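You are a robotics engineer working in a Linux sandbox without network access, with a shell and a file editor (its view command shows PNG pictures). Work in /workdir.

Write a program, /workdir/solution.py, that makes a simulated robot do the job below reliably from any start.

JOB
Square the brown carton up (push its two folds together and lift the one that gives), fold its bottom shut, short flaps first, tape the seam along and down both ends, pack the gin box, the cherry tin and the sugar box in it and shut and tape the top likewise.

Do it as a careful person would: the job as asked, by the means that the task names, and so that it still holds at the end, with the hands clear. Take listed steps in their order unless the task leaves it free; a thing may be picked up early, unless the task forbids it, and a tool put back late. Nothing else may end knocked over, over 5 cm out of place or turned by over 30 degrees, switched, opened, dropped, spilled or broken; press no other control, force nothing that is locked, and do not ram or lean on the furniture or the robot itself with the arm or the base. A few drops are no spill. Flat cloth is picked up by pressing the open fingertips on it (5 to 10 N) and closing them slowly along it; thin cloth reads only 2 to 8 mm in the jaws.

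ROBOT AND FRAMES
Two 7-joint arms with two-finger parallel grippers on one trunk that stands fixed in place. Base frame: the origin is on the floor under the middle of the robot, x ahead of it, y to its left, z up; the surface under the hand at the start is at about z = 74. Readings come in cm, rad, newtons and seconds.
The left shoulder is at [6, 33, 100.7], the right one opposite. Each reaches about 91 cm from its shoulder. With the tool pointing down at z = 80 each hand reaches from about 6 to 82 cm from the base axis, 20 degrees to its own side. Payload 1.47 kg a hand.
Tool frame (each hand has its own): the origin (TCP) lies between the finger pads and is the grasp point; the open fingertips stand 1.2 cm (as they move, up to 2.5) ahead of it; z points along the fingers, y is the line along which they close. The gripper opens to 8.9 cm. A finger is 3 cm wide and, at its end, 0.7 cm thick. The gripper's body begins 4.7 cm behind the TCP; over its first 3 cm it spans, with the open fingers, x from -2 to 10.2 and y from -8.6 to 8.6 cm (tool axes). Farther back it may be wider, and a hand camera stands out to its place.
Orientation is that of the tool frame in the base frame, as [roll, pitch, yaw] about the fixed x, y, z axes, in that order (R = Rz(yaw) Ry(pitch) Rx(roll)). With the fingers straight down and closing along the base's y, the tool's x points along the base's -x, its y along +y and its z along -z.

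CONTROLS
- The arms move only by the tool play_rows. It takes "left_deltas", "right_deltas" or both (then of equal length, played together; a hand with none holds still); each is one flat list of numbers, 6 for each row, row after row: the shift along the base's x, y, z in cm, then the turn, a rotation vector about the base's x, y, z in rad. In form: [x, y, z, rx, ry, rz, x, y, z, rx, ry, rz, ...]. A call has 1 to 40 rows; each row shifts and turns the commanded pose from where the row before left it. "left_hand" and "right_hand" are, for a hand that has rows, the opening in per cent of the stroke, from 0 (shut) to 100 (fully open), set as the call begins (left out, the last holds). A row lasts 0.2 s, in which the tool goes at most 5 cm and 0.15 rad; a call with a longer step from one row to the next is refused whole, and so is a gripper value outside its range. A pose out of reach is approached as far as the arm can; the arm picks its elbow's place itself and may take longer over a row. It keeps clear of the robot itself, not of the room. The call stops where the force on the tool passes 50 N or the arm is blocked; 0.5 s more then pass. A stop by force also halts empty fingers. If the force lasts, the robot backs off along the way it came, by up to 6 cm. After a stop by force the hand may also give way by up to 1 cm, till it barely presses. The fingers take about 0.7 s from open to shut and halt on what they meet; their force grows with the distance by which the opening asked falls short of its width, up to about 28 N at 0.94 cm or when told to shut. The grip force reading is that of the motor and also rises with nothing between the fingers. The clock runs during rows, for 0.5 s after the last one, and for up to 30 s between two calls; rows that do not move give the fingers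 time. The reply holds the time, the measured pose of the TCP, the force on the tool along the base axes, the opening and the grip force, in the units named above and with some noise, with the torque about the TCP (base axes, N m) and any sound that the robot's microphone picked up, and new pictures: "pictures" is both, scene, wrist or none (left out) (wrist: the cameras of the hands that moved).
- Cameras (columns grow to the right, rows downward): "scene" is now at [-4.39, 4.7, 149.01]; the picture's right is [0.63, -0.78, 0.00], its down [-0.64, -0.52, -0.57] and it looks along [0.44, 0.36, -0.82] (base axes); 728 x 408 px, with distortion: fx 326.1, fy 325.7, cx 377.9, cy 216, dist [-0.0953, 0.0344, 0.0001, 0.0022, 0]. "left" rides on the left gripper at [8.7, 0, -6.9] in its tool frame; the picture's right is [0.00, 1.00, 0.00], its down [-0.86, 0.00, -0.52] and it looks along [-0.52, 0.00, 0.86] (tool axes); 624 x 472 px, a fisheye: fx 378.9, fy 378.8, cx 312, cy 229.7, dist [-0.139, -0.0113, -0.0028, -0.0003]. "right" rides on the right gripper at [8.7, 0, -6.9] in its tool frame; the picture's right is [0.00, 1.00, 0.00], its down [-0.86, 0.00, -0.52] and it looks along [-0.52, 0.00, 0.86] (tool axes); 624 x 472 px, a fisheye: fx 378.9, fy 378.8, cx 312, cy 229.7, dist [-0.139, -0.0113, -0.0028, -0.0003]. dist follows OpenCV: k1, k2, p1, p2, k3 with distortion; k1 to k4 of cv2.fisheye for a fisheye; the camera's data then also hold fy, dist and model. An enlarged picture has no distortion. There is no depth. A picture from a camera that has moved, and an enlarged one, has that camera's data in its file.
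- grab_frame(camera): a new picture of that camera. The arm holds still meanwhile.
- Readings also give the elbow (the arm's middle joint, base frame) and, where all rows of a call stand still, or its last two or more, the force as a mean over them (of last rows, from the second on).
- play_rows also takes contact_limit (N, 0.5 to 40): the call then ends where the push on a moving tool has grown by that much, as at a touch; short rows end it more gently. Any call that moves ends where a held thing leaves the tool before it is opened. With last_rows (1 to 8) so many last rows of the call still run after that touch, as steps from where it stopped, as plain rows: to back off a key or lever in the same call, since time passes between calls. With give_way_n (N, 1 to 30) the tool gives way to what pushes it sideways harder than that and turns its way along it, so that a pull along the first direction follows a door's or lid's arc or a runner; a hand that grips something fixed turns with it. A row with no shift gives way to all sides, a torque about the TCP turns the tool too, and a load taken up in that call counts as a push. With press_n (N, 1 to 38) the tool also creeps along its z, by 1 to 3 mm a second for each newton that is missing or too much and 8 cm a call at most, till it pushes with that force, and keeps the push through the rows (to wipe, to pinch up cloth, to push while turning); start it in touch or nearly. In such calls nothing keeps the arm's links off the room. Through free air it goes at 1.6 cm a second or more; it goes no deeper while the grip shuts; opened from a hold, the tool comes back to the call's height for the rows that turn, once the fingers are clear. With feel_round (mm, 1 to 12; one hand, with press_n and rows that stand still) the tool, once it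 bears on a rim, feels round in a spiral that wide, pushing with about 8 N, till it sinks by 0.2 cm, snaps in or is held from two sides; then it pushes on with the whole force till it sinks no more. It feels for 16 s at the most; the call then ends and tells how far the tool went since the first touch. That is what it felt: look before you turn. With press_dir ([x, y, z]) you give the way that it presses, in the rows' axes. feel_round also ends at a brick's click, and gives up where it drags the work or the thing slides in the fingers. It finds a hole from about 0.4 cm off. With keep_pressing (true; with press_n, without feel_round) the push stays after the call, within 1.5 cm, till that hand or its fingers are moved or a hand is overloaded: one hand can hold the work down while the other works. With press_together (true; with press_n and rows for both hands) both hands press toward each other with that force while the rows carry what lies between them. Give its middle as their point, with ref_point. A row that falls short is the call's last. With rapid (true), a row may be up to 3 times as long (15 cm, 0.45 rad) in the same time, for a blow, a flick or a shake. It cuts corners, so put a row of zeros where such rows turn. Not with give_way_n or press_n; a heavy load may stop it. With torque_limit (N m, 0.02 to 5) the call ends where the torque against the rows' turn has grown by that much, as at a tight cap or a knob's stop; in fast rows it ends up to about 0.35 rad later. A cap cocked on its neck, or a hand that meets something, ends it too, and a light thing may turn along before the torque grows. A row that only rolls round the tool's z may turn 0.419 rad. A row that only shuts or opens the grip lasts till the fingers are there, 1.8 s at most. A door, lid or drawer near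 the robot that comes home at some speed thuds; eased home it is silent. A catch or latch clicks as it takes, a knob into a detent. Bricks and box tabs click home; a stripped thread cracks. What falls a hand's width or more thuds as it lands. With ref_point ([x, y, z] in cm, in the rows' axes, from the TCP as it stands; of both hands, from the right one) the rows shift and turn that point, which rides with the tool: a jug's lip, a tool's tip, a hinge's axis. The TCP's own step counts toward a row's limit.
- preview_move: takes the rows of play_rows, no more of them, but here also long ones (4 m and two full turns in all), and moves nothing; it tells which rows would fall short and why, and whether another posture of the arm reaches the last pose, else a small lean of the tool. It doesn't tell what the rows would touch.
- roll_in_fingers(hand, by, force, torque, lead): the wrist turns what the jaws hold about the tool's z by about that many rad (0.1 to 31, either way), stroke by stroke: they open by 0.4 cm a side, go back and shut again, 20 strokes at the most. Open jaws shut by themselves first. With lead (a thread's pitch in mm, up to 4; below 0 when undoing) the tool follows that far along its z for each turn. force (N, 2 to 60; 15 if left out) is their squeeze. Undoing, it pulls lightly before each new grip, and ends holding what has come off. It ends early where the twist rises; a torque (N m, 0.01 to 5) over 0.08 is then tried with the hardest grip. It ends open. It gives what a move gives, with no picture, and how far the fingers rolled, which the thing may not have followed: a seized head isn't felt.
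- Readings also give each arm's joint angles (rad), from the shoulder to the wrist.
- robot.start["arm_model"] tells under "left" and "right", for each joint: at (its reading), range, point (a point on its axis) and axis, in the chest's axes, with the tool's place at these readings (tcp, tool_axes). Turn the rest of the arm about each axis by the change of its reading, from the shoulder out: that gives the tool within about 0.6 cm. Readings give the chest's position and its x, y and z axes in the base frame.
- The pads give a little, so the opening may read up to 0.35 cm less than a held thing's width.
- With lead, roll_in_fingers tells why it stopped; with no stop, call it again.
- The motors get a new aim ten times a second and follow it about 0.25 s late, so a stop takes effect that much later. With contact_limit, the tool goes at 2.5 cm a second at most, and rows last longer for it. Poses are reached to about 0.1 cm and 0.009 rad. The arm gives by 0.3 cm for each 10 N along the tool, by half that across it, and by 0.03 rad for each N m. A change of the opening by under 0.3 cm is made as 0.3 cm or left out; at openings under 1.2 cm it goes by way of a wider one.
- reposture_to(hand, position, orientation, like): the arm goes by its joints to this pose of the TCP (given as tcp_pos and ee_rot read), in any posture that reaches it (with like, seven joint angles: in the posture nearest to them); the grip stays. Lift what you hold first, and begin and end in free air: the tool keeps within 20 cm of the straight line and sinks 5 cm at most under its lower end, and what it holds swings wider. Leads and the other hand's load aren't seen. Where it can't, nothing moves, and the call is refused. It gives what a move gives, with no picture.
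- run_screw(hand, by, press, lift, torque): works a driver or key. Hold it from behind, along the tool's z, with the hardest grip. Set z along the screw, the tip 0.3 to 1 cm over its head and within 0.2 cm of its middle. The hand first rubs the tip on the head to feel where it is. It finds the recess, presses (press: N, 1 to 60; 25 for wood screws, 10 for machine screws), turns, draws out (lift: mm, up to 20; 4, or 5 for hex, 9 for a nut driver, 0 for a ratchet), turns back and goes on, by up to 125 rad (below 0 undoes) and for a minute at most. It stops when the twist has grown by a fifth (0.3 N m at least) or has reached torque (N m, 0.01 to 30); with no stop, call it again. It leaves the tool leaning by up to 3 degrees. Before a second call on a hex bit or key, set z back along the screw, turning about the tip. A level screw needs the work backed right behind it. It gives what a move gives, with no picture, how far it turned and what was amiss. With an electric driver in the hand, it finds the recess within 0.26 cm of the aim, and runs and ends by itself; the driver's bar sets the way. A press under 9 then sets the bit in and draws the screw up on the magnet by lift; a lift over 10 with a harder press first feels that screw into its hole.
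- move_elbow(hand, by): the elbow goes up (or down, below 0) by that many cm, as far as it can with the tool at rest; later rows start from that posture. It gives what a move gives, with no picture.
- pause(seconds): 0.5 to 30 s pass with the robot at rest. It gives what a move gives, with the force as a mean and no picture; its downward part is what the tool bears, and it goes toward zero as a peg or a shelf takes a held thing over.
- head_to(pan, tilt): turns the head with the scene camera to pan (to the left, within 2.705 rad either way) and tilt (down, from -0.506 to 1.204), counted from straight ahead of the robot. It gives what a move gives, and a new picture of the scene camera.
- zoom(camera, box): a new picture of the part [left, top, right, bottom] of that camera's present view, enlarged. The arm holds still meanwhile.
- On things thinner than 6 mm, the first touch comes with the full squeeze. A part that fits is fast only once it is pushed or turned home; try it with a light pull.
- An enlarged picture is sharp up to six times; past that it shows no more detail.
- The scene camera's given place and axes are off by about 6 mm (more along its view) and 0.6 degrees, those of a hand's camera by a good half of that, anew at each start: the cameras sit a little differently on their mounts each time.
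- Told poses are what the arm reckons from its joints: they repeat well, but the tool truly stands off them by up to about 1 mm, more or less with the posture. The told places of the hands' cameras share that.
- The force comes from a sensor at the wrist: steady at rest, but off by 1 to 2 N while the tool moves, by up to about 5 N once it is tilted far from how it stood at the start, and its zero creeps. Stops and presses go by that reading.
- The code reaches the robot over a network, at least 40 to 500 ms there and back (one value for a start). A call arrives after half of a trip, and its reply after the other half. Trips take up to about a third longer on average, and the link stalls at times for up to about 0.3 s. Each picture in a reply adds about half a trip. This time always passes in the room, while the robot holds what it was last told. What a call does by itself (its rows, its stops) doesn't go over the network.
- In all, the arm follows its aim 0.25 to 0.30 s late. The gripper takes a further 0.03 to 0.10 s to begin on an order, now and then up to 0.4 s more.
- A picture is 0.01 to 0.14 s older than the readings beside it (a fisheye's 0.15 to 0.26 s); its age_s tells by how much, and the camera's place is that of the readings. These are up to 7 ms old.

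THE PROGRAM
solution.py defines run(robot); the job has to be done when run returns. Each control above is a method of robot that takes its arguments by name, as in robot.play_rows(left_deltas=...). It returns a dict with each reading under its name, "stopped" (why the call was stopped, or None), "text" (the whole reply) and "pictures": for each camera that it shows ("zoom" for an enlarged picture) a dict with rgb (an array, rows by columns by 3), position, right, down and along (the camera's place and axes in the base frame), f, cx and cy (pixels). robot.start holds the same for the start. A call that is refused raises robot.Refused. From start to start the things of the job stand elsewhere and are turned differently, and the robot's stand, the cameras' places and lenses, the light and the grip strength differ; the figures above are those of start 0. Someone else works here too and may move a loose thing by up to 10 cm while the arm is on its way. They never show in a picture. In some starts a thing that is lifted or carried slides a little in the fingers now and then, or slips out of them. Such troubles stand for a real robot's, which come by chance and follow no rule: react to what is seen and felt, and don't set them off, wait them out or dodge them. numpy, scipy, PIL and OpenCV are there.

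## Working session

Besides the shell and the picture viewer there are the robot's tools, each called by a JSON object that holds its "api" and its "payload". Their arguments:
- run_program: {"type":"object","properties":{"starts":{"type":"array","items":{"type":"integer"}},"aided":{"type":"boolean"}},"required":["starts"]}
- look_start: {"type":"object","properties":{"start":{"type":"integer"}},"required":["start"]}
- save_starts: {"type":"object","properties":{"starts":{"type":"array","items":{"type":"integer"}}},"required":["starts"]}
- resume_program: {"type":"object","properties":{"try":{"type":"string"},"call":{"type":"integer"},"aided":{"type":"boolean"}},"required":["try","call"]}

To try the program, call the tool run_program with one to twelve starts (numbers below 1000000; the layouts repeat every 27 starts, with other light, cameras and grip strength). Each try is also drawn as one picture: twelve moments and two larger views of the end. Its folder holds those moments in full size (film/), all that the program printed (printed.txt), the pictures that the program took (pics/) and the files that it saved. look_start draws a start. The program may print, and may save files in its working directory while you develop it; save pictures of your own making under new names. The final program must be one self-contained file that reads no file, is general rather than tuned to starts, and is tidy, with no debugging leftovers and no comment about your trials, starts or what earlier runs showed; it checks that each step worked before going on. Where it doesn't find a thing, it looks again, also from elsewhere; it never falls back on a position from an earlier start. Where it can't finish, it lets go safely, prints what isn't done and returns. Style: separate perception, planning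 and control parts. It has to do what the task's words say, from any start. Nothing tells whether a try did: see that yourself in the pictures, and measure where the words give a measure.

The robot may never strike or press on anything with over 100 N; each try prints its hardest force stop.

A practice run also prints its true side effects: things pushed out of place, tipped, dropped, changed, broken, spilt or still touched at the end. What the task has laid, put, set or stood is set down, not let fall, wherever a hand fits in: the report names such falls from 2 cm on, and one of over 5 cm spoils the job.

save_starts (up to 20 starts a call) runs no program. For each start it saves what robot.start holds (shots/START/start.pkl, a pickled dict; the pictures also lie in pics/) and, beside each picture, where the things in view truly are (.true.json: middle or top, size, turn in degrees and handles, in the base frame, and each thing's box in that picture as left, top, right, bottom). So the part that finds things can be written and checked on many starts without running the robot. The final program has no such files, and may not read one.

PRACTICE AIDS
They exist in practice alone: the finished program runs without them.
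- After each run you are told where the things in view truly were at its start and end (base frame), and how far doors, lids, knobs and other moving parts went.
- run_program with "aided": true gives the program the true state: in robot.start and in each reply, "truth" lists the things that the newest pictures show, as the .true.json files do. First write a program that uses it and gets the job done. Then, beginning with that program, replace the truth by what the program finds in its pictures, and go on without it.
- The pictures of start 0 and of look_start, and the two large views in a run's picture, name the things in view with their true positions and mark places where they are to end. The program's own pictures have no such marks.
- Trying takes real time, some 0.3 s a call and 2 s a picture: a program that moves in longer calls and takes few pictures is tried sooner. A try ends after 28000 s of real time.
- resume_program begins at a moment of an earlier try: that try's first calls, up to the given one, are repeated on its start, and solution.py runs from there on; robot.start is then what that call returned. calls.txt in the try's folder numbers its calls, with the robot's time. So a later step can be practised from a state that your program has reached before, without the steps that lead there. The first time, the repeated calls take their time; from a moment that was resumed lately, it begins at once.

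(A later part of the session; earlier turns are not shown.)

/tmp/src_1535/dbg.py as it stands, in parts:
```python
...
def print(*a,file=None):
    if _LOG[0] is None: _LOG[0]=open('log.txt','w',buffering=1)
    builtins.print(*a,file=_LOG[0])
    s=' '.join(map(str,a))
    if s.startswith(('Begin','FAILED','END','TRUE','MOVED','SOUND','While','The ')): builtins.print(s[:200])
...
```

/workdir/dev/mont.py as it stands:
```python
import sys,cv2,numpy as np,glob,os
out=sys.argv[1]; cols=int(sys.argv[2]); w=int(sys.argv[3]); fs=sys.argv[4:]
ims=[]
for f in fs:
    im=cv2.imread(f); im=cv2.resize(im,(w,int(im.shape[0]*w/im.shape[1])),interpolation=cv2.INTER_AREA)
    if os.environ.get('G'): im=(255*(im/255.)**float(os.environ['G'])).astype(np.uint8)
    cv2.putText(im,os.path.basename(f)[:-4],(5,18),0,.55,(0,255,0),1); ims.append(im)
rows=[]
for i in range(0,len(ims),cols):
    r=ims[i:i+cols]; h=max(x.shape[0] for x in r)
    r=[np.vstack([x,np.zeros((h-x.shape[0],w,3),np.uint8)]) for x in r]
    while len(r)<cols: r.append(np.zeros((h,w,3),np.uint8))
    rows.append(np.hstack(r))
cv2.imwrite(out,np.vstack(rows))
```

```bash
cd /workdir && ls runs/083_start14/pics/*.png | tail -40 | tr '\n' ' '; sed -n 1,126p src/dbg.py | cut -c1-220 | sed -n 68,126p
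```

```text
runs/083_start14/pics/128_scene.png runs/083_start14/pics/135_zoom.png runs/083_start14/pics/138_right.png runs/083_start14/pics/151_right.png runs/083_start14/pics/159_scene.png runs/083_start14/pics/162_right.png runs/083_start14/pics/164_zoom.png runs/083_start14/pics/173_scene.png runs/083_start14/pics/176_scene.png runs/083_start14/pics/178_scene.png runs/083_start14/pics/181_scene.png runs/083_start14/pics/187_scene.png runs/083_start14/pics/189_scene.png runs/083_start14/pics/192_scene.png runs/083_start14/pics/198_scene.png runs/083_start14/pics/200_scene.png runs/083_start14/pics/203_scene.png runs/083_start14/pics/208_scene.png runs/083_start14/pics/210_scene.png runs/083_start14/pics/213_scene.png runs/083_start14/pics/218_scene.png runs/083_start14/pics/220_scene.png runs/083_start14/pics/223_scene.png runs/083_start14/pics/228_scene.png runs/083_start14/pics/230_scene.png runs/083_start14/pics/233_scene.png runs/083_start14/pics/238_scene.png runs/083_start14/pics/240_scene.png runs/083_start14/pics/243_scene.png runs/083_start14/pics/248_scene.png runs/083_start14/pics/250_scene.png runs/083_start14/pics/257_right.png runs/083_start14/pics/259_zoom.png runs/083_start14/pics/262_right.png runs/083_start14/pics/266_right.png runs/083_start14/pics/267_scene.png runs/083_start14/pics/273_right.png runs/083_start14/pics/275_zoom.png runs/083_start14/pics/278_right.png runs/083_start14/pics/281_right.png AIDED=[False]; FRESH=0
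class Proxy:
    def __init__(s,robot,n): s.r=robot; s.n=n; s.start=s.last=robot.start; s.Refused=robot.Refused; AIDED[0]='truth' in robot.start; s.seen={}; s.job=None; s.quiet=set()
    def __getattr__(s,k):
        f=getattr(s.r,k)
        def g(**kw):
            s.n+=1; before=s.job.hands.reply; s.last=r=f(**kw)
            if k=='reposture_to':
                hd=kw['hand']; q0=np.array(before[hd+'_joint angles']); q1=np.array(r[hd+'_joint angles']); a=s.job.hands.arms[hd]
                cl=a.clearance(q0+(q1-q0)*np.linspace(0,1,40)[:,None],s.job.obstacles()[-1:]).min()
                print('  repo',s.n,hd,q0,'->',q1,'off %.2f'%(np.abs(q1-kw['like']).max() if 'like' in kw else -1),'max %.2f'%np.abs(q1-q0).max(),'dt %.1f'%(r['time_s']-before['time_s']),'clear %.1f'%cl,[l for l in r['tex
            if k=='preview_move':
                if 'every row is in' not in r['text']: print('preview',r['text'][:500])
                return r
            for l in r['text'].split('\n'):
                if 'leant' in l: print('SOUND',s.n,l,r.get('left_joint angles'),r.get('right_joint angles'))
                if 'heard' in l and not set(l[6:].replace(',',' ').split())<={'rip','snap'}: print('SOUND',s.n,l)
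            if k in('play_rows','reposture_to') and s.job.things:
                for hd in HANDS:
                    q=np.array([r[hd+'_joint angles']]); G=s.job.hands.arms[hd].balls(q); c=np.concatenate([g[0] for g in G],1); rr=np.concatenate([g[1] for g in G])
                    for nm,b in zip(('leaf','win'),fixtures(s.job.room)):
                        d=(b.distance(c)-rr)[0]+.5
                        if d.min()<0.7: print('  close',s.n,hd,nm,'ball',d.argmin(),round(d.min(),1),q[0])
            for n,t in _T(r).items():
                if n in GOODS or n=='red tape gun':
                    if sys._getframe(4).f_code.co_name=='drag' or sys._getframe(5).f_code.co_name=='drag': s.quiet.add(n)
                    c=np.array(t['centre']); m=n.replace('red ','')
                    if n in s.seen and np.linalg.norm(c-s.seen[n])>1 and m not in s.job.hands.held.values() and m not in s.job.packed and m not in s.quiet: print('TRUE MOVE',s.n,n,s.seen[n],c,t['yaw'],t['tilt'])
                    s.seen[n]=c; s.quiet.discard(m)
            s.quiet|=set(s.job.hands.held.values())
            return r
        return g
def run(robot):
    robot=Proxy(robot,0); job=robot.job=Job(robot); first=0; notes=[]
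    if CK:
        ck=pickle.loads(base64.b64decode(CK)); robot.n=ck['n']; first=ck['k']+1
        mk=lambda v: Spot(*v)
        st=lambda m:[s for s in (LYING,CROSSWISE,LENGTHWISE,ON_END) if np.allclose(s,m)][0]
        job.things={n:mk(v) for n,v in ck['things'].items()}; job.spot=mk(ck['spot']); job.shape=FLAT if ck['shape'] is None else Carton(st(ck['shape'][0]),*ck['shape'][1:])
        r=ck['room']; job.hands.room=Room(r[0],r[1],mk(r[2])); job.hands.aim=ck['aim']; job.eyes.edges=r[:2]; job.eyes.fix=ck['fix']; job.eyes.wide=dict(ck['wide'],rgb=np.zeros(ck['wide']['rgb'],np.uint8))
        if FRESH: job.hands.aim={h:job.hands.pose(h) for h in HANDS}; robot.n=FRESH
        for k,v in ck['more'].items(): setattr(job,k,v)
        job.gun_home=mk(ck['home']) if 'home' in ck else job.things[GUN]
        if ck['k'] in (6,18): job.hands.note('right',GUN,GUN_LOAD)
    steps=[s for _,part in job.parts() for s in part]; T0=time.time()
    for k in range(first,len(steps)):
        step=steps[k]; name=getattr(step,'__name__',None) or step.func.__name__+' '+step.args[0]; t0=time.time(); print('==',k,name,'call',robot.n,'t',job.hands.reply['time_s'])
        try: job.achieve(step)
        except Exception:
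            print(traceback.format_exc(limit=-3)); truth(job.hands,'FAILED'); print('FAILED in',k,name); job.let_go(); break
        t=lambda p:(p.x,p.y,p.yaw)
        pickle.dump(dict(n=robot.n,k=k,things={n:t(p) for n,p in job.things.items()},spot=t(job.spot),shape=None if job.shape is FLAT else (job.shape.stance,job.shape.flaps,job.shape.other_flaps),
            room=(job.room.front,job.room.left,t(job.room.leaflet)),aim=job.hands.aim,fix=job.eyes.fix,wide={**{a:b for a,b in job.eyes.wide.items() if a!='rgb'},'rgb':job.eyes.wide['rgb'].shape},
            home=t(job.gun_home),more=dict(packed=job.packed,mirror=job.mirror)),open(f'ck{k}.pkl','wb'))
        if k==LAST: break
    if 'EXP' in globals():
        try: EXP(job)
        except Exception: print(traceback.format_exc(limit=-3)); print('FAILED exp')
    print('END after',k,name,'call',robot.n,'real %.0f'%(time.time()-T0))
```

```bash
cd /workdir && python3 dev/mont.py pics/a.png 2 728 runs/083_start14/pics/159_scene.png runs/083_start14/pics/173_scene.png runs/083_start14/pics/164_zoom.png runs/083_start14/pics/178_scene.png; grep -n "def _T" -A8 src/dbg.py | cut -c1-220; python3 - <<'E'
import json,glob
for f in sorted(glob.glob('/workdir/runs/083_start14/pics/*.json'))[-60:-50]: print(f)
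E
```

```text
17:def _T(r): return {t['name']:t for t in r.get('truth',[])}
18-def _tl(T):
19-    s=' '.join(f"{n[13:].replace(' flap','').replace('bottom','B').replace('top','T').replace(' ','').replace('wall','W').replace('front','f').replace('back','b').replace('left','l').replace('right','r')}={t['now']:.0
20-    c=T.get('brown carton'); return s+' | '+str(c and (c['centre'],c['yaw'],c['tilt']))
21-def truth(h,tag='',cam='scene',quiet=False):
22-    if not AIDED[0]: return {}
23-    T=_T(h.robot.grab_frame(camera=cam))
24-    if not quiet: print('  #',tag,_tl(T))
25-    return T
/workdir/runs/083_start14/pics/028_scene.json
/workdir/runs/083_start14/pics/029_zoom.json
/workdir/runs/083_start14/pics/033_zoom.json
/workdir/runs/083_start14/pics/049_zoom.json
/workdir/runs/083_start14/pics/050_zoom.json
/workdir/runs/083_start14/pics/054_zoom.json
/workdir/runs/083_start14/pics/061_scene.json
/workdir/runs/083_start14/pics/065_scene.json
/workdir/runs/083_start14/pics/067_scene.json
/workdir/runs/083_start14/pics/069_scene.json
```

View /workdir/pics/a.png

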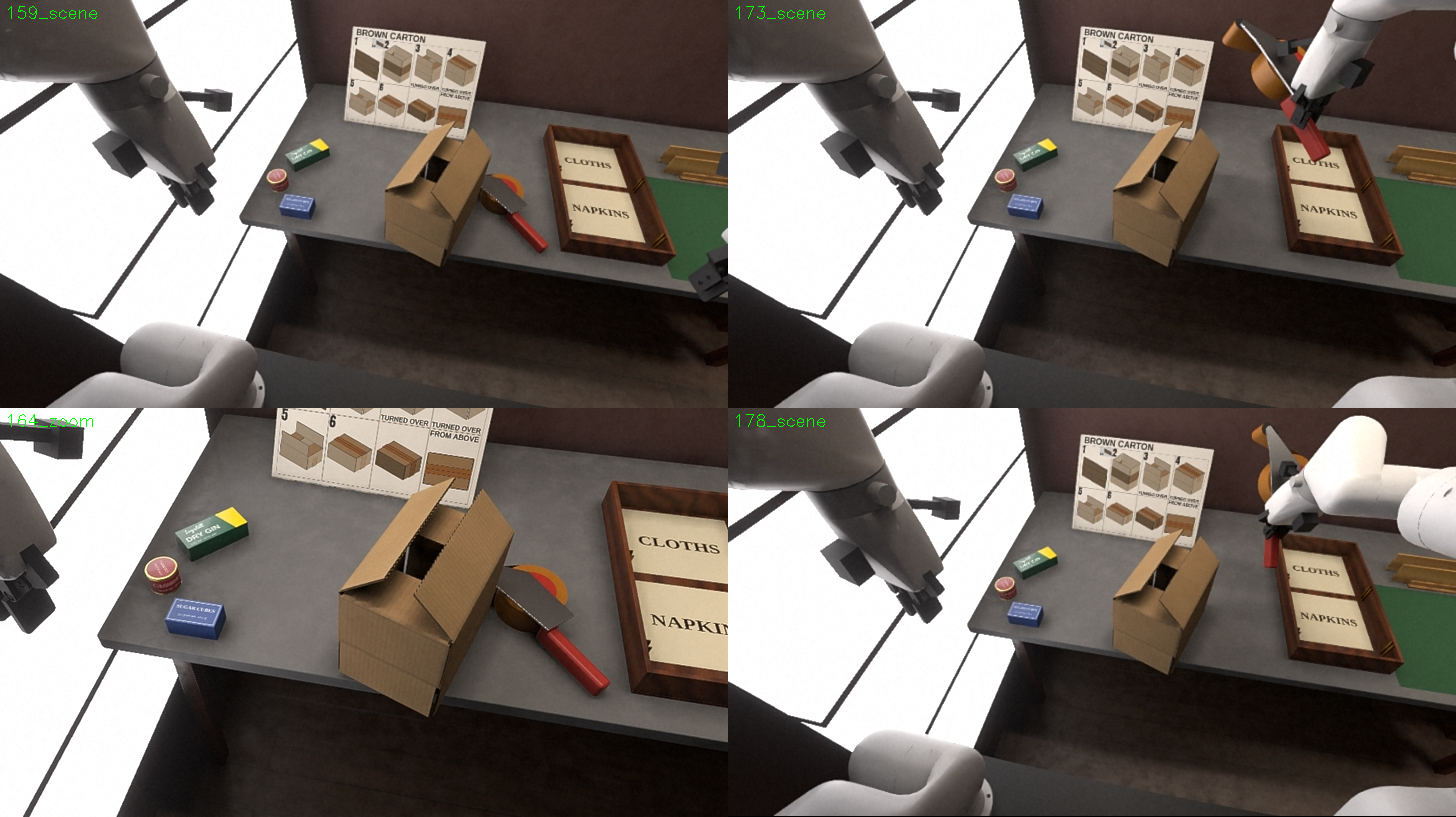

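```bash
cd /workdir && grep -n "^def \|^class \|^[A-Z_, ]* = " src/p1_see.py | cut -c1-150; sed -n '/^class Gun/,/^def middle_of/p' src/p1_see.py
```

```text
3:class View:
48:def plane(xs, ys, z):
52:def table_grey(colours):
62:def shades(colours, grey):
67:def block(size, centre):
72:def drum(radius, height, centre):
77:class Spot:
110:class Shape:
130:class Gun(Shape):
138:CARD, TAPE, RED = (18, 48, 0.24, 0.85), (20, 45, 0.56, 2), (-20, 14, 0.4, 2)
139:GOODS = {'gin box': (12.5, 5.5, 3.4), 'sugar box': (8.5, 5.0, 3.5), 'cherry tin': (5.6, 5.6, 4.0)}
140:GUN, ROLL = 'tape gun', np.array([12.95, 2.57, 0.35])    # places on the gun count from its handle's middle
141:HUB, HUB_RADIUS = np.array([12.7, 2.57, 2.75]), 3.63     # the top of the roll's hub
142:GUN_PARTS = [drum(5.3, 4.8, ROLL), block((13, 2.0, 3.0), (0.3, 0, 0))]
143:RIGHT_SIDE_UP = Gun(np.eye(3), 2.9, GUN_PARTS)
144:ON_SIDE = Gun(turn(Y, -7) @ turn(X, 90), 1.8, GUN_PARTS)    # standing on its handle and its roller
146:UPTURNED = Gun(turn(X, 180), 2.8, [GUN_PARTS[0][GUN_PARTS[0][:, 1] > 3.3], block((11.6, 2.0, 3.0), (-0.4, 0, 0))])
147:ROLL_ALONE = Shape([drum(5.3, 4.8, Z * 3.25)], [TAPE, RED], 1)
148:SHAPES = {
155:FOLD, WALL = 20.0, 16.0                           # from the flat carton's middle to each fold; a short wall's length
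156:LONG, SHORT, FLAP, SKIN = 12.2, 8.2, 8.0, 0.18    # middle to the end and side walls, a flap, half the card
157:SHORT_HINGE, LONG_HINGE = 4.7, 5.1                # from the carton's middle toward an open end
159:LYING, CROSSWISE = np.array([Y, -Z, -X]).T, np.array([Y, -X, Z]).T
160:LENGTHWISE, ON_END = np.eye(3), np.array([Z, Y, -X]).T
162:OPEN, SHORTS_FOLDED, ONE_LONG_FOLDED = (0, 0, 0, 0), (90, 90, 0, 0), (90, 90, 0, 49)
163:FOLDED, SHUT = (90, 90, 49, 49), (90, 90, 90, 90)
166:class Sleeve(Shape):
176:FLAT = Sleeve(2)
179:class Carton(Shape):
206:class Outline:
266:class Match:
278:def fit(view, shape, near, reach, swing, hidden=None):
293:def share_seen(view, name, spot, height):
301:def taped_share(view, shape, spot):
312:def hub_offset(view, handle, axes):
326:def depth_error(view, gun):
333:class Room:
343:LEAFLET = 22.0    # half its width
346:def largest(mask):
351:def find_room(view):
374:def search(view, shape, xs, ys):
385:def middle_of(name, spot):
389:def search_handle(view, room):
402:def find_thing(view, name, room, further=0):
414:def find_roll(view, room, carton):
422:def calibrate(sightings, depth_errors):
444:class Eyes:
class Gun(Shape):
    """The tape gun in one of its stances: with its axes, and its handle's middle that high over the table."""

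    def __init__(self, axes, height, parts):
        super().__init__([part @ axes.T + Z * height for part in parts], [TAPE, RED], 360)
        self.axes, self.height = axes, height


CARD, TAPE, RED = (18, 48, 0.24, 0.85), (20, 45, 0.56, 2), (-20, 14, 0.4, 2)
GOODS = {'gin box': (12.5, 5.5, 3.4), 'sugar box': (8.5, 5.0, 3.5), 'cherry tin': (5.6, 5.6, 4.0)}
GUN, ROLL = 'tape gun', np.array([12.95, 2.57, 0.35])    # places on the gun count from its handle's middle
HUB, HUB_RADIUS = np.array([12.7, 2.57, 2.75]), 3.63     # the top of the roll's hub
GUN_PARTS = [drum(5.3, 4.8, ROLL), block((13, 2.0, 3.0), (0.3, 0, 0))]
RIGHT_SIDE_UP = Gun(np.eye(3), 2.9, GUN_PARTS)
ON_SIDE = Gun(turn(Y, -7) @ turn(X, 90), 1.8, GUN_PARTS)    # standing on its handle and its roller
# On the gun's wrong side, a steel plate hides all but the handle and a segment of the roll.
UPTURNED = Gun(turn(X, 180), 2.8, [GUN_PARTS[0][GUN_PARTS[0][:, 1] > 3.3], block((11.6, 2.0, 3.0), (-0.4, 0, 0))])
ROLL_ALONE = Shape([drum(5.3, 4.8, Z * 3.25)], [TAPE, RED], 1)
SHAPES = {
    'gin box': Shape([block(GOODS['gin box'], Z * 1.7)], [(80, 190, 0.09, 2), (42, 84, 0.2, 2)]),
    'sugar box': Shape([block(GOODS['sugar box'], Z * 1.75)], [(205, 250, 0.2, 2)]),
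    'cherry tin': Shape([drum(2.8, 4.0, Z * 2)], [(-35, 20, 0.18, 2), (14, 45, 0.3, 2)], 1),
    GUN: RIGHT_SIDE_UP,
}

FOLD, WALL = 20.0, 16.0                           # from the flat carton's middle to each fold; a short wall's length
LONG, SHORT, FLAP, SKIN = 12.2, 8.2, 8.0, 0.18    # middle to the end and side walls, a flap, half the card
SHORT_HINGE, LONG_HINGE = 4.7, 5.1                # from the carton's middle toward an open end
# Where the carton's long axis, short axis and the end being worked on point, as seen from its spot.
LYING, CROSSWISE = np.array([Y, -Z, -X]).T, np.array([Y, -X, Z]).T
LENGTHWISE, ON_END = np.eye(3), np.array([Z, Y, -X]).T
# How far an end's flaps are bent inward: the left and the right short one, the left and the right long one.
OPEN, SHORTS_FOLDED, ONE_LONG_FOLDED = (0, 0, 0, 0), (90, 90, 0, 0), (90, 90, 0, 49)
FOLDED, SHUT = (90, 90, 49, 49), (90, 90, 90, 90)


class Sleeve(Shape):
    """The carton before it is square, with its short walls raised by the angle. Its spot is where it would lie flat."""

    def __init__(self, angle):
        rise = WALL * np.array([0, -cos(angle), sin(angle)])
        wall = block((26.1, 2 * FOLD - WALL, 0.35), (0, WALL / 2, 0.28))
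        super().__init__([np.vstack([wall, wall + rise])], [CARD])
        self.angle = angle


FLAT = Sleeve(2)


class Carton(Shape):
    """The squared carton in a stance, with the flaps of the end being worked on and those of its other end."""

    def __init__(self, stance, flaps, other_flaps):
        parts = [block((2 * (LONG + SKIN), 2 * (SHORT + SKIN), 2 * LONG_HINGE), np.zeros(3))]
        walls = [(X * side * LONG, Y * SHORT, SHORT_HINGE) for side in (1, -1)]
        walls += [(Y * side * SHORT, X * LONG, LONG_HINGE) for side in (1, -1)]
        for end, angles in ((Z, flaps), (-Z, other_flaps)):
            for (wall, edge, hinge), angle in zip(walls, angles):
                out = unit(wall)
                reach, face = end * cos(angle) - out * sin(angle), end * sin(angle) + out * cos(angle)
                parts.append(wall + end * hinge + reach * FLAP / 2
                             + block((2, FLAP, 2 * SKIN), np.zeros(3)) @ np.array([edge, reach, face]))
        parts = [part @ stance.T for part in parts]
        self.height = -min(part[:, 2].min() for part in parts)
        super().__init__([part + Z * self.height for part in parts], [CARD])
        self.stance, self.flaps, self.other_flaps = stance, flaps, other_flaps
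        self.half = np.abs(stance) @ (LONG, SHORT, LONG_HINGE)
        self.top = self.height + LONG_HINGE + SKIN    # of the shut flaps

    def middle(self, spot):
        return spot.foot + Z * self.height

    def with_flaps(self, flaps):
        return Carton(self.stance, flaps, self.other_flaps)


class Outline:
    """Compares a shape's outline with what one picture shows round a spot."""

    def __init__(self, view, shape, near, reach, hidden):
        points = shape.points
        self.shape, self.view, self.eye = shape, view, view.place
        self.middle = near.world((points.min(0) + points.max(0)) / 2)
        self.axes = frame(self.middle - self.eye, Y if abs(unit(self.middle - self.eye)[1]) < 0.8 else X)
        self.depth = np.linalg.norm(self.middle - self.eye)
        half = 0.62 * np.linalg.norm(np.ptp(points, axis=0)) + reach
        self.size = 280
        self.scale = self.size / 2 / half
        steps = (np.arange(self.size) - self.size / 2) / self.scale
        self.grid = self.middle + steps[None, :, None] * self.axes[:, 0] + steps[:, None, None] * self.axes[:, 1]
        colours = view.colours(self.grid)
        self.like = shape.likeness(colours, view.grey)
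        discs = np.zeros(self.like.shape, np.uint8)
        for centre, radius in zip(hidden.centres, hidden.radii) if hidden else ():
            depth = (centre - self.eye) @ self.axes[:, 2]
            if radius < depth < self.depth:
                cv2.circle(discs, tuple(self.pixels(centre).astype(int).tolist()),
                           int(radius * self.scale * self.depth / depth), 1, -1)
        self.hidden = ((discs > 0) & (self.like < 0)) | np.isnan(colours[..., 0])
        floor = view.at_level(self.grid, TABLE)[..., 0] < view.front - 1
        self.like[self.hidden | (floor & (self.like > 0))] = 0

    def pixels(self, points):
        p = (points - self.eye) @ self.axes
        return p[..., :2] / np.maximum(p[..., 2:], 1.0) * self.depth * self.scale + self.size / 2

    def mask(self, spot):
        mask = np.zeros(self.like.shape, np.uint8)
        for part in self.shape.parts:
            hull = cv2.convexHull((self.pixels(spot.world(part)) * 16).round().astype(np.int32))
            cv2.fillConvexPoly(mask, hull, 255, cv2.LINE_AA, 4)
        return mask

    def score(self, spot):
        return float(self.mask(spot).ravel() @ self.like.ravel()) / 255 / self.scale ** 2

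    def quality(self, spot):
        """The share of the outline's inside that has the thing's colour, less that of a rim round it."""
        mask = self.mask(spot) > 127
        rim = ndimage.binary_dilation(mask, iterations=max(2, int(self.scale))) & ~ndimage.binary_dilation(mask)
        seen = np.abs(self.like) > 0.3
        if (mask & seen).sum() < 0.3 * mask.sum() or not (rim & seen).any():
            return 0.0
        return float((self.like[mask & seen] > 0).mean() - 0.5 * (self.like[rim & seen] > 0).mean())

    def best_shift(self, spot, reach):
        """The spot moved, by up to reach, to where its outline holds most of the thing's colour."""
        mask = (self.mask(spot) / 255).astype(np.float32)
        sums = cv2.filter2D(self.like, -1, mask, anchor=(self.size // 2,) * 2, borderType=cv2.BORDER_CONSTANT)
        moves = (self.view.at_level(self.grid, self.middle[2]) - self.middle)[..., :2]
        sums[np.linalg.norm(moves, axis=-1) > reach] = -np.inf
        dx, dy = moves[np.unravel_index(np.argmax(sums), sums.shape)]
        return Spot(spot.x + dx, spot.y + dy, spot.yaw)


@dataclass
class Match:
    shape: Shape
    spot: Spot
    quality: float    # 1 where the outline fits perfectly
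    cover: float      # how much of the picture it explains
    hidden: float     # the share of the outline that is behind the arms or outside the picture
    kept: float       # the cover at the spot where the search began, as a share of that at this one

    def weight(self):
        return self.cover * (1 + self.quality)


def fit(view, shape, near, reach, swing, hidden=None):
    """The spot within reach (cm) and swing (degrees) of near at which the shape explains the view best."""
    wide, swing = Outline(view, shape, near, reach, hidden), min(swing, shape.period / 2)
    spot = max((wide.best_shift(Spot(near.x, near.y, near.yaw + a), reach)
                for a in np.linspace(-swing, swing, 2 * int(swing / 9) + 1)), key=wide.score)
    for scale in (1.0, 0.3):
        outline, start = Outline(view, shape, spot, 2.0, hidden), np.array([spot.x, spot.y, spot.yaw])
        simplex = start + np.vstack([np.zeros(3), np.diag([1, 1, 5])]) * scale
        spot = Spot(*optimize.minimize(lambda v: -outline.score(Spot(*v)), start, method='Nelder-Mead',
                                       options=dict(initial_simplex=simplex, xatol=0.02, fatol=0.01)).x)
    return Match(shape, spot, outline.quality(spot), cover=outline.score(spot) / outline.depth ** 2,
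                 hidden=np.average(outline.hidden, weights=outline.mask(spot) + 1e-6),
                 kept=wide.score(near) / max(wide.score(spot), 1))


def share_seen(view, name, spot, height):
    """The share of a good's top that shows its colours, if it stands at the spot, that high over the table."""
    length, width, tall = GOODS[name]
    top = plane(np.linspace(-0.35, 0.35, 12) * length, np.linspace(-0.35, 0.35, 12) * width, height + tall)
    colours = Shape([], SHAPES[name].colours[:1])
    return float((colours.likeness(view.colours(spot.world(top)), view.grey) > 0).mean())


def taped_share(view, shape, spot):
    """The shares of the seam, and of the near wall just under it, that are deeper in colour than the card beside."""
    def share(track):
        points = spot.world([[(along, across, z) for across in (-6, -5, 5, 6, -1, 0, 1)] for along, z in track])
        saturation = shades(view.colours(points), view.grey)[1]
        log('tape contrast', np.median(saturation[:, 4:], 1) - np.median(saturation[:, :4], 1))
        return float((np.median(saturation[:, 4:], 1) - np.median(saturation[:, :4], 1) > 0.08).mean())
    return (share([(along, shape.top) for along in range(-11, 12, 2)]),
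            share([(-LONG - SKIN, shape.top - depth) for depth in (1.5, 2.2, 2.9, 3.6)]))


def hub_offset(view, handle, axes):
    """How far off (cm) the red hub in the tape roll is seen, if the gun has this handle place and these axes."""
    rims = np.array([[HUB + heading(angle) * (HUB_RADIUS + off) for angle in range(0, 360, 10)]
                     for off in (-0.7, -0.3, -0.1, 0.1, 0.3, 0.7)])

    def contrast(offset):
        red, green, blue = np.moveaxis(view.colours(handle + (rims + offset) @ axes.T), -1, 0)
        yellow = (green - blue) / (red + 5)
        return np.nansum(yellow[3:] - yellow[:3])
    rough = max((np.array([x, 0, z]) for x in np.arange(-3, 3.1, 0.5) for z in np.arange(-5, 2.1, 0.5)), key=contrast)
    return optimize.minimize(lambda offset: -contrast(offset), rough, method='Nelder-Mead',
                             options=dict(initial_simplex=rough + 0.4 * np.eye(4, 3), xatol=0.02)).x


def depth_error(view, gun):
    """How much nearer to the lying tape gun the camera is than it is told to be, by the size of the hub."""
    axes = turn(Z, gun.yaw)
    return -(axes @ hub_offset(view, gun.world(Z * RIGHT_SIDE_UP.height), axes)) @ view.axes[:, 2]


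@dataclass
class Room:
    front: float     # x of the table's front edge
    left: float      # y of the table's left edge; the window stands just beyond it
    leaflet: Spot    # the middle of the foot of the leaflet, which stands at the back

    @property
    def back(self):
        return self.leaflet.x - LEAFLET * abs(sin(self.leaflet.yaw))


LEAFLET = 22.0    # half its width


def largest(mask):
    labels = ndimage.label(mask)[0]
    return labels == 1 + np.argmax(np.bincount(labels.ravel(), minlength=2)[1:])


def find_room(view):
    """The table's front and left edges and the foot of the leaflet, from the head camera."""
    xs, ys = np.arange(12, 112, 0.25), np.arange(-40, 75, 0.25)
    _, saturation, value = shades(view.colours(plane(xs, ys, TABLE)), view.grey)
    table = largest(ndimage.binary_opening((saturation < 0.14) & (value > 0.72) & (value < 1.45), iterations=2))
    if table.sum() < 15000:
        raise Trouble('the table is not to be seen')
    front = float(np.percentile(xs[table.argmax(0)][table.any(0)], 25))
    rows = table[(xs > front + 2) & (xs < front + 45)]
    left = float(np.percentile(ys[::-1][rows[:, ::-1].argmax(1)][rows.any(1)], 75))
    paper = (saturation < 0.25) & (value > 1.4) & (xs[:, None] > front + 25) & (ys < left - 6) & (ys > left - 80)
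    paper = largest(ndimage.binary_opening(paper))
    if paper.sum() < 600:
        raise Trouble('the back of the table is not to be seen')
    edge = np.column_stack([xs[paper.argmax(0)], ys])[paper.any(0)]

    def foot(yaw):
        depth = edge @ heading(yaw)[:2]
        return edge[depth < np.percentile(depth, 5) + 0.6]
    yaw = max(range(-30, 31), key=lambda yaw: len(foot(yaw)))
    return Room(front, left, Spot(*(foot(yaw).min(0) + foot(yaw).max(0)) / 2, yaw))


def search(view, shape, xs, ys):
    """Where, within the given stretch of the table, the shape's main part shows best by its main colour."""
    part = shape.parts[0]
    size, middle = np.ptp(part, axis=0), part.mean(0)
    xs, ys = np.arange(*xs, 0.4), np.arange(*ys, 0.4)
    like = Shape([part], shape.colours[:1]).likeness(view.colours(plane(xs, ys, TABLE + middle[2])), view.grey)
    like = ndimage.gaussian_filter(like, size[:2].min() / 0.4 / 3, mode='constant', cval=-1)
    i, j = np.unravel_index(np.argmax(like), like.shape)
    return Spot(xs[i] - middle[0], ys[j] - middle[1], 0.0)


def middle_of(name, spot):
```

```bash
cd /workdir && cat dev/t_roll.py | cut -c1-240
```

```text
import sys,json,glob,pickle; sys.path.insert(0,'/workdir')
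from solution import *
from builtins import print
from PIL import Image
d='runs/079_start77/'; ck=pickle.load(open(d+'ck6.pkl','rb')); r=ck['room']; room=Room(r[0],r[1],Spot(*r[2])); spot=Spot(*ck['spot']); home=Spot(*ck['home'])
sh=Carton(LENGTHWISE,SHUT,OPEN); size=np.abs(sh.points).max(0); ob=[Bulk(spot,size[:2],size[2])]
for f in sorted(glob.glob(d+'pics/*.png'))[-16:]:
    p=json.load(open(f[:-4]+'.json')); p['rgb']=np.array(Image.open(f).convert('RGB')); cam='right' if 'right' in f else 'scene'
    v=View(p,ck['fix'][cam]*(cam=='right'),r[:2]); m=find_roll(v,room,spot); g=find_thing(v,GUN,room)
    print(f[-14:],m.spot.world(X*12.95)[:2],round(m.spot.yaw),'q %.2f h %.2f'%(m.quality,m.hidden),'| gun q %.2f'%g.quality)
for g in ((55,-8.1,-121.7),(63.8,-7.4,-118.4),(68,-6.7,-110),(60,4,-105),(50,-6,0),(55,-27,5),(50,-25,90),(45,-10,170),(66,-30,170)):
    print(g,shove_way(RIGHT_SIDE_UP,Spot(*g),home,room,ob),shove_way(ON_SIDE,Spot(*g),home,room,ob))
```

```bash
cd /workdir && sed -n 385,471p src/p1_see.py; for s in 17 15 0; do echo "#### $s"; awk '/== drop 0/{f=1} f' runs/083_start$s/log.txt | grep -a "^== \|^find\|^  gun\|^hoist\|^Beginning\|^shove \|^STOP\|missed\|gun is back\|FAILED\|^lay out" | cut -c1-150 | head -48; done
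```

```text
def middle_of(name, spot):
    return spot.world(SHAPES[name].points.mean(0))


def search_handle(view, room):
    """The middle and the line of the reddest bar on the table."""
    xs, ys = np.arange(room.front - 12, room.front + 55, 0.5), np.arange(room.left - 100, room.left - 20, 0.5)
    red = np.nan_to_num(view.colours(plane(xs, ys, TABLE + 3)) / view.grey) @ (1, -2, 1)
    offsets, yaws, sums = plane(*[np.arange(-7, 7.1, 0.5)] * 2, 0), range(0, 180, 10), []
    for yaw in yaws:
        along, across = np.abs(offsets @ heading(yaw)), np.abs(offsets @ heading(yaw + 90))
        bar, sides = (along < 5.5) & (across < 1), (along < 5.5) & (across > 2.3) & (across < 3.5)
        sums.append(cv2.filter2D(red, -1, bar / bar.sum() - sides / sides.sum()))
    k, i, j = np.unravel_index(np.argmax(sums), np.shape(sums))
    return Spot(xs[i], ys[j], yaws[k])


def find_thing(view, name, room, further=0):
    """Searches for the tape gun, which may lie any way round; or for a good, on the left or so much further in."""
    if name == GUN:
        bar = search_handle(view, room)
        ways_round = [Spot(bar.x, bar.y, wrap(bar.yaw + half_turn)) for half_turn in (0, 180)]
        on_table = [spot for spot in ways_round if spot.world(X * 10)[0] > room.front] or ways_round
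        return max((fit(view, shape, spot, 3, 10) for shape in (SHAPES[GUN], UPTURNED) for spot in on_table),
                   key=lambda match: match.cover)
    near = search(view, SHAPES[name], (room.front, room.front + 50), (room.left - 42 - further, room.left))
    return fit(view, SHAPES[name], near, 6, 90)


def find_roll(view, room, carton):
    """Searches for the tape gun by its roll alone; its handle is taken to be out of sight at the carton."""
    match = fit(view, ROLL_ALONE, search_handle(view, room), 8, 0)
    yaw = bearing(match.spot.foot - carton.foot)
    match.spot = Spot(*(match.spot.foot - heading(yaw) * ROLL[0])[:2], yaw)
    return match


def calibrate(sightings, depth_errors):
    """The cameras' mount errors, from (camera, view, thing, point) sightings of the same things,
    and from measures of the right camera's error along its view."""
    cameras, things = ('scene',) + HANDS, sorted({s[2] for s in sightings})
    spread = np.array([[0.6] * 3 + [0.011] * 3] + [[0.3, 0.3, 0.45] + [0.006] * 3] * 2)

    def misses(v):
        fixes, places = v[:18].reshape(3, 6) * spread, v[18:].reshape(-1, 2)
        out = []
        for camera, view, thing, point in sightings:
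            fix = fixes[cameras.index(camera)]
            eye = view.place + view.mount @ fix[:3]
            ray = Rotation.from_rotvec(view.mount @ fix[3:]).apply(point - view.place)
            miss = ((eye + ray * (point[2] - eye[2]) / ray[2])[:2] - places[things.index(thing)]) / 0.15
            out.append(miss / (1 + miss @ miss / 4) ** 0.25)
        return np.concatenate(out + [(fixes[2, 2] - np.array(depth_errors)) / 0.08, v[:18]])

    first = {thing: point[:2] for _, _, thing, point in sightings}
    found = optimize.least_squares(misses, np.concatenate([np.zeros(18)] + [first[thing] for thing in things]))
    return dict(zip(cameras, found.x[:18].reshape(3, 6) * spread))


class Eyes:
    """Takes pictures, with the cameras' mount errors taken out."""

    def __init__(self, robot):
        self.robot = robot
        self.fix = {camera: np.zeros(6) for camera in ('scene',) + HANDS}
        self.wide, self.edges = None, (38.0, 46.0)    # till the table has been found
        self.head_poses = cycle([(0.2, 0.9), (0.4, 0.8), (0.0, 1.0)])

    def turn_head(self):
        """Points the head at the table, each time a little differently."""
        pan, tilt = next(self.head_poses)
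        self.wide = self.robot.head_to(pan=pan, tilt=tilt)['pictures']['scene']

    def head(self, points=None):
        """What the head camera sees now; enlarged round the points, if any are given."""
        if points is None:
            self.wide = self.robot.grab_frame(camera='scene')['pictures']['scene']
        wide = View(self.wide, self.fix['scene'], self.edges)
        if points is None:
            return wide
        pixels = np.clip(wide.project(points), 0, wide.rgb.shape[1::-1])
        box = [int(v) for v in (*pixels.min(0), *pixels.max(0))]
        zoom = self.robot.zoom(camera='scene', box=box)['pictures']['zoom']
        return View(zoom, self.fix['scene'], self.edges, wide.mount)

    def wrist(self, hand):
        return View(self.robot.grab_frame(camera=hand)['pictures'][hand], self.fix[hand], self.edges)
#### 17
== drop 0
  gun None
== rescue 0 229.1
find tape gun (50.6 -28.1 13.8) 0.79  on side
shove (50.6 -28.1 13.8) [-2.15  8.74  0.  ] (8, 0)
  gun None
STOP stopped in row 2 (right hand): the force on the tool changed by as much as was asked; the commanded pose now lies on the row's line, as far along
  gun ([56.9, -19.2, 78.6], 38.0, 90, [[49.8, -24.8, 75.8]])
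find tape gun (49.6 -24.0 39.5) 0.82 upturned 
hoist (49.6 -24.0 39.5)
missed with 3.4
Beginning a step anew: the tape gun is not between the fingers.
find tape gun (49.3 -23.4 40.2) 0.81 upturned 
hoist (49.3 -23.4 40.2)
missed with 3.4
Beginning a step anew: the tape gun is not between the fingers.
find tape gun (48.8 -22.9 41.1) 0.82 upturned 
shove (48.8 -22.9 41.1) [ 3.06 -2.57  0.  ] (8, 0)
  gun None
STOP stopped in row 2 (right hand): the force on the tool changed by as much as was asked; the commanded pose now lies on the row's line, as far along
  gun ([58.5, -19.3, 78.7], 33.0, 96, [[50.8, -24.1, 75.9]])
find tape gun (51.7 -22.9 34.9) 0.79 upturned 
hoist (51.7 -22.9 34.9)
missed with 3.4
Beginning a step anew: the tape gun is not between the fingers.
find tape gun (51.5 -22.3 36.8) 0.79 upturned 
shove (51.5 -22.3 36.8) [ 0.69 -3.94  0.  ] (8, 0)
  gun None
STOP stopped in row 2 (right hand): the force on the tool changed by as much as was asked; the commanded pose now lies on the row's line, as far along
  gun ([59.7, -21.1, 78.6], 25.0, 90, [[51.4, -24.9, 75.8]])
find tape gun (52.9 -23.9 28.5) 0.76 upturned 
hoist (52.9 -23.9 28.5)
missed with 3.4
Beginning a step anew: the tape gun is not between the fingers.
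find tape gun (52.6 -23.3 31.4) 0.77 upturned 
shove (52.6 -23.3 31.4) [-3.06 -2.57  0.  ] (8, 0)
  gun None
STOP stopped in row 2 (right hand): the force on the tool changed by as much as was asked; the commanded pose now lies on the row's line, as far along
  gun ([57.5, -22.4, 78.6], 28.0, 90, [[49.4, -26.6, 75.8]])
find tape gun (50.7 -25.6 29.9) 0.77 upturned 
hoist (50.7 -25.6 29.9)
missed with 3.4
Beginning a step anew: the tape gun is not between the fingers.
find tape gun (50.3 -24.9 31.8) 0.78 upturned 
shove (50.3 -24.9 31.8) [3.76 1.37 0.  ] (8, 0)
  gun None
STOP stopped in row 2 (right hand): the force on the tool changed by as much as was asked; the commanded pose now lies on the row's line, as far along
  gun ([62.1, -19.9, 78.6], 29.0, 90, [[54.1, -24.3, 75.8]])
#### 15
== drop 0
  gun None
== rescue 0 267.1
find tape gun (61.0 -26.4 -3.7) 0.86 upturned 
hoist (61.0 -26.4 -3.7)
missed with 3.36
Beginning a step anew: the tape gun is not between the fingers.
find tape gun (61.0 -25.9 -4.1) 0.86 upturned 
hoist (61.0 -25.9 -4.1)
missed with 3.28
Beginning a step anew: the tape gun is not between the fingers.
find tape gun (60.7 -25.4 -6.9) 0.78 upturned 
shove (60.7 -25.4 -6.9) [-11.28   4.1    0.  ] (8, 0)
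  gun None
STOP stopped in row 4 (right hand): the force on the tool changed by as much as was asked; the commanded pose now lies on the row's line, as far along
  gun ([57.9, -23.2, 76.9], -3.0, 179, [[48.6, -21.1, 76.8]])
find tape gun (49.5 -20.8 -5.8) 0.75 upturned 
hoist (49.5 -20.8 -5.8)
hoisted t 452.8 | l [23.0, 31.98, 116.0] F[-0.5, 0.2, 0.7] w2.0 | r [46.77, -20.65, 111.51] F[0.8, -0.2, -4.5] w2.2
  gun ([49.5, -22.5, 98.8], -3.0, 111, [[46.4, -20.6, 107.6]])
lay out (54.9 -26.3 -0.8) -8.23 [-0.11 -0.09  0.  ]
  gun ([57.2, -24.7, 98.7], -179.0, 111, [[60.5, -26.4, 107.5]])
  gun ([80.5, -24.8, 93.0], -4.0, 87, [[79.9, -26.6, 102.4]])
STOP stopped in row 17 (right hand): the force on the tool changed by as much as was asked; the commanded pose now lies on the row's line, as far alon
  gun ([64.4, -24.8, 78.4], -1.0, 6, [[55.1, -26.3, 79.4]])
  gun ([64.0, -24.7, 76.9], -1.0, 0, [[54.6, -26.3, 76.9]])
  gun None
The gun is back 0 549.9
== drop 1
hoist (67.1 -26.4 -0.5)
hoisted t 579.7 | l [23.0, 31.98, 116.0] F[-0.6, 0.1, 0.8] w2.0 | r [60.09, -26.28, 111.47] F[0.5, -0.6, -4.7] w2.2
  gun ([65.1, -24.7, 98.9], -2.0, 66, [[61.2, -26.3, 107.4]])
  gun None
== rescue 1 587.6
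find tape gun (79.3 -59.8 -53.3) 0.0  
find tape gun (136.2 -47.6 -242.6) 0.0  
find tape gun (63.1 -42.8 -79.8) 0.2 upturned 
find roll (60.9 -47.9 -89.7) 0.24
Beginning a step anew: the tape gun is not to be seen.
find tape gun (80.2 -58.1 -61.7) 0.0  
find tape gun (142.8 -43.0 -218.2) 0.0  
find tape gun (65.9 -119.7 -89.8) 0.0  on side
find roll (62.4 -48.0 -87.9) 0.23
Beginning a step anew: the tape gun is not to be seen.
find tape gun (80.0 -59.0 -81.8) 0.0  on side
find tape gun (80.8 -64.2 -65.1) 0.0  on side
find tape gun (62.5 -122.6 -92.7) 0.0  on side
find roll (61.4 -48.3 -89.1) 0.21
#### 0
== drop 0
  gun None
== rescue 0 226.8
find tape gun (39.9 -19.0 23.6) 0.7 upturned 
hoist (39.9 -19.0 23.6)
STOP stopped in row 18 (right hand): the force on the tool changed by as much as was asked; the commanded pose now lies on the row's line, as far alon
Beginning a step anew: something is in the way of a hand.
find tape gun (39.8 -19.1 23.7) 0.7 upturned 
hoist (39.8 -19.1 23.7)
STOP stopped in row 18 (right hand): the force on the tool changed by as much as was asked; the commanded pose now lies on the row's line, as far alon
Beginning a step anew: something is in the way of a hand.
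find tape gun (39.9 -19.1 23.8) 0.71 upturned 
shove (39.9 -19.1 23.8) [8. 0. 0.] (8, 0)
  gun None
STOP stopped in row 4 (right hand): the force on the tool changed by as much as was asked; the commanded pose now lies on the row's line, as far along
  gun ([56.7, -16.0, 76.9], 28.0, 180, [[47.6, -18.9, 76.9]])
find tape gun (47.5 -19.0 23.5) 0.7 upturned 
hoist (47.5 -19.0 23.5)
STOP stopped in row 18 (right hand): the force on the tool changed by as much as was asked; the commanded pose now lies on the row's line, as far alon
Beginning a step anew: something is in the way of a hand.
find tape gun (47.5 -19.0 23.6) 0.69 upturned 
shove (47.5 -19.0 23.6) [-3.06 -2.57  0.  ] (8, 0)
  gun None
STOP stopped in row 4 (right hand): the force on the tool changed by as much as was asked; the commanded pose now lies on the row's line, as far along
  gun ([53.6, -18.2, 76.9], 25.0, 180, [[44.4, -20.5, 76.8]])
find tape gun (44.2 -20.7 18.3) 0.71 upturned 
hoist (44.2 -20.7 18.3)
STOP stopped in row 15 (right hand): the force on the tool changed by as much as was asked; the commanded pose now lies on the row's line, as far alon
Beginning a step anew: something is in the way of a hand.
find tape gun (44.2 -20.7 18.2) 0.7 upturned 
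shove (44.2 -20.7 18.2) [2.   3.46 0.  ] (8, 0)
  gun None
STOP stopped in row 4 (right hand): the force on the tool changed by as much as was asked; the commanded pose now lies on the row's line, as far along
  gun ([55.3, -14.7, 76.9], 25.0, 180, [[46.1, -17.1, 76.9]])
find tape gun (46.1 -17.2 21.0) 0.71 upturned 
hoist (46.1 -17.2 21.0)
hoisted t 517.2 | l [23.0, 32.01, 115.96] F[0.4, 0.2, 0.2] w2.01 | r [43.62, -18.16, 111.56] F[0.4, 0.0, -4.0] w2.19
  gun ([48.6, -18.0, 98.6], 22.0, 117, [[44.1, -17.9, 107.0]])
lay out (43.8 -12.9 -10.9) -19.84 [-0.11 -0.2   0.  ]
  gun ([47.5, -11.8, 98.4], 170.0, 116, [[51.3, -14.2, 106.8]])
  gun ([70.0, -16.2, 92.5], -13.0, 82, [[68.4, -17.6, 101.8]])
STOP stopped in row 15 (right hand): the force on the tool changed by as much as was asked; the commanded pose now lies on the row's line, as far alon
  gun ([54.0, -13.1, 78.2], -11.0, 5, [[44.5, -13.0, 79.1]])
  gun ([53.6, -13.1, 76.9], -11.0, 0, [[44.1, -12.9, 76.9]])
  gun None
The gun is back 0 566.0
== drop 1
hoist (43.8 -12.7 -11.6)
```

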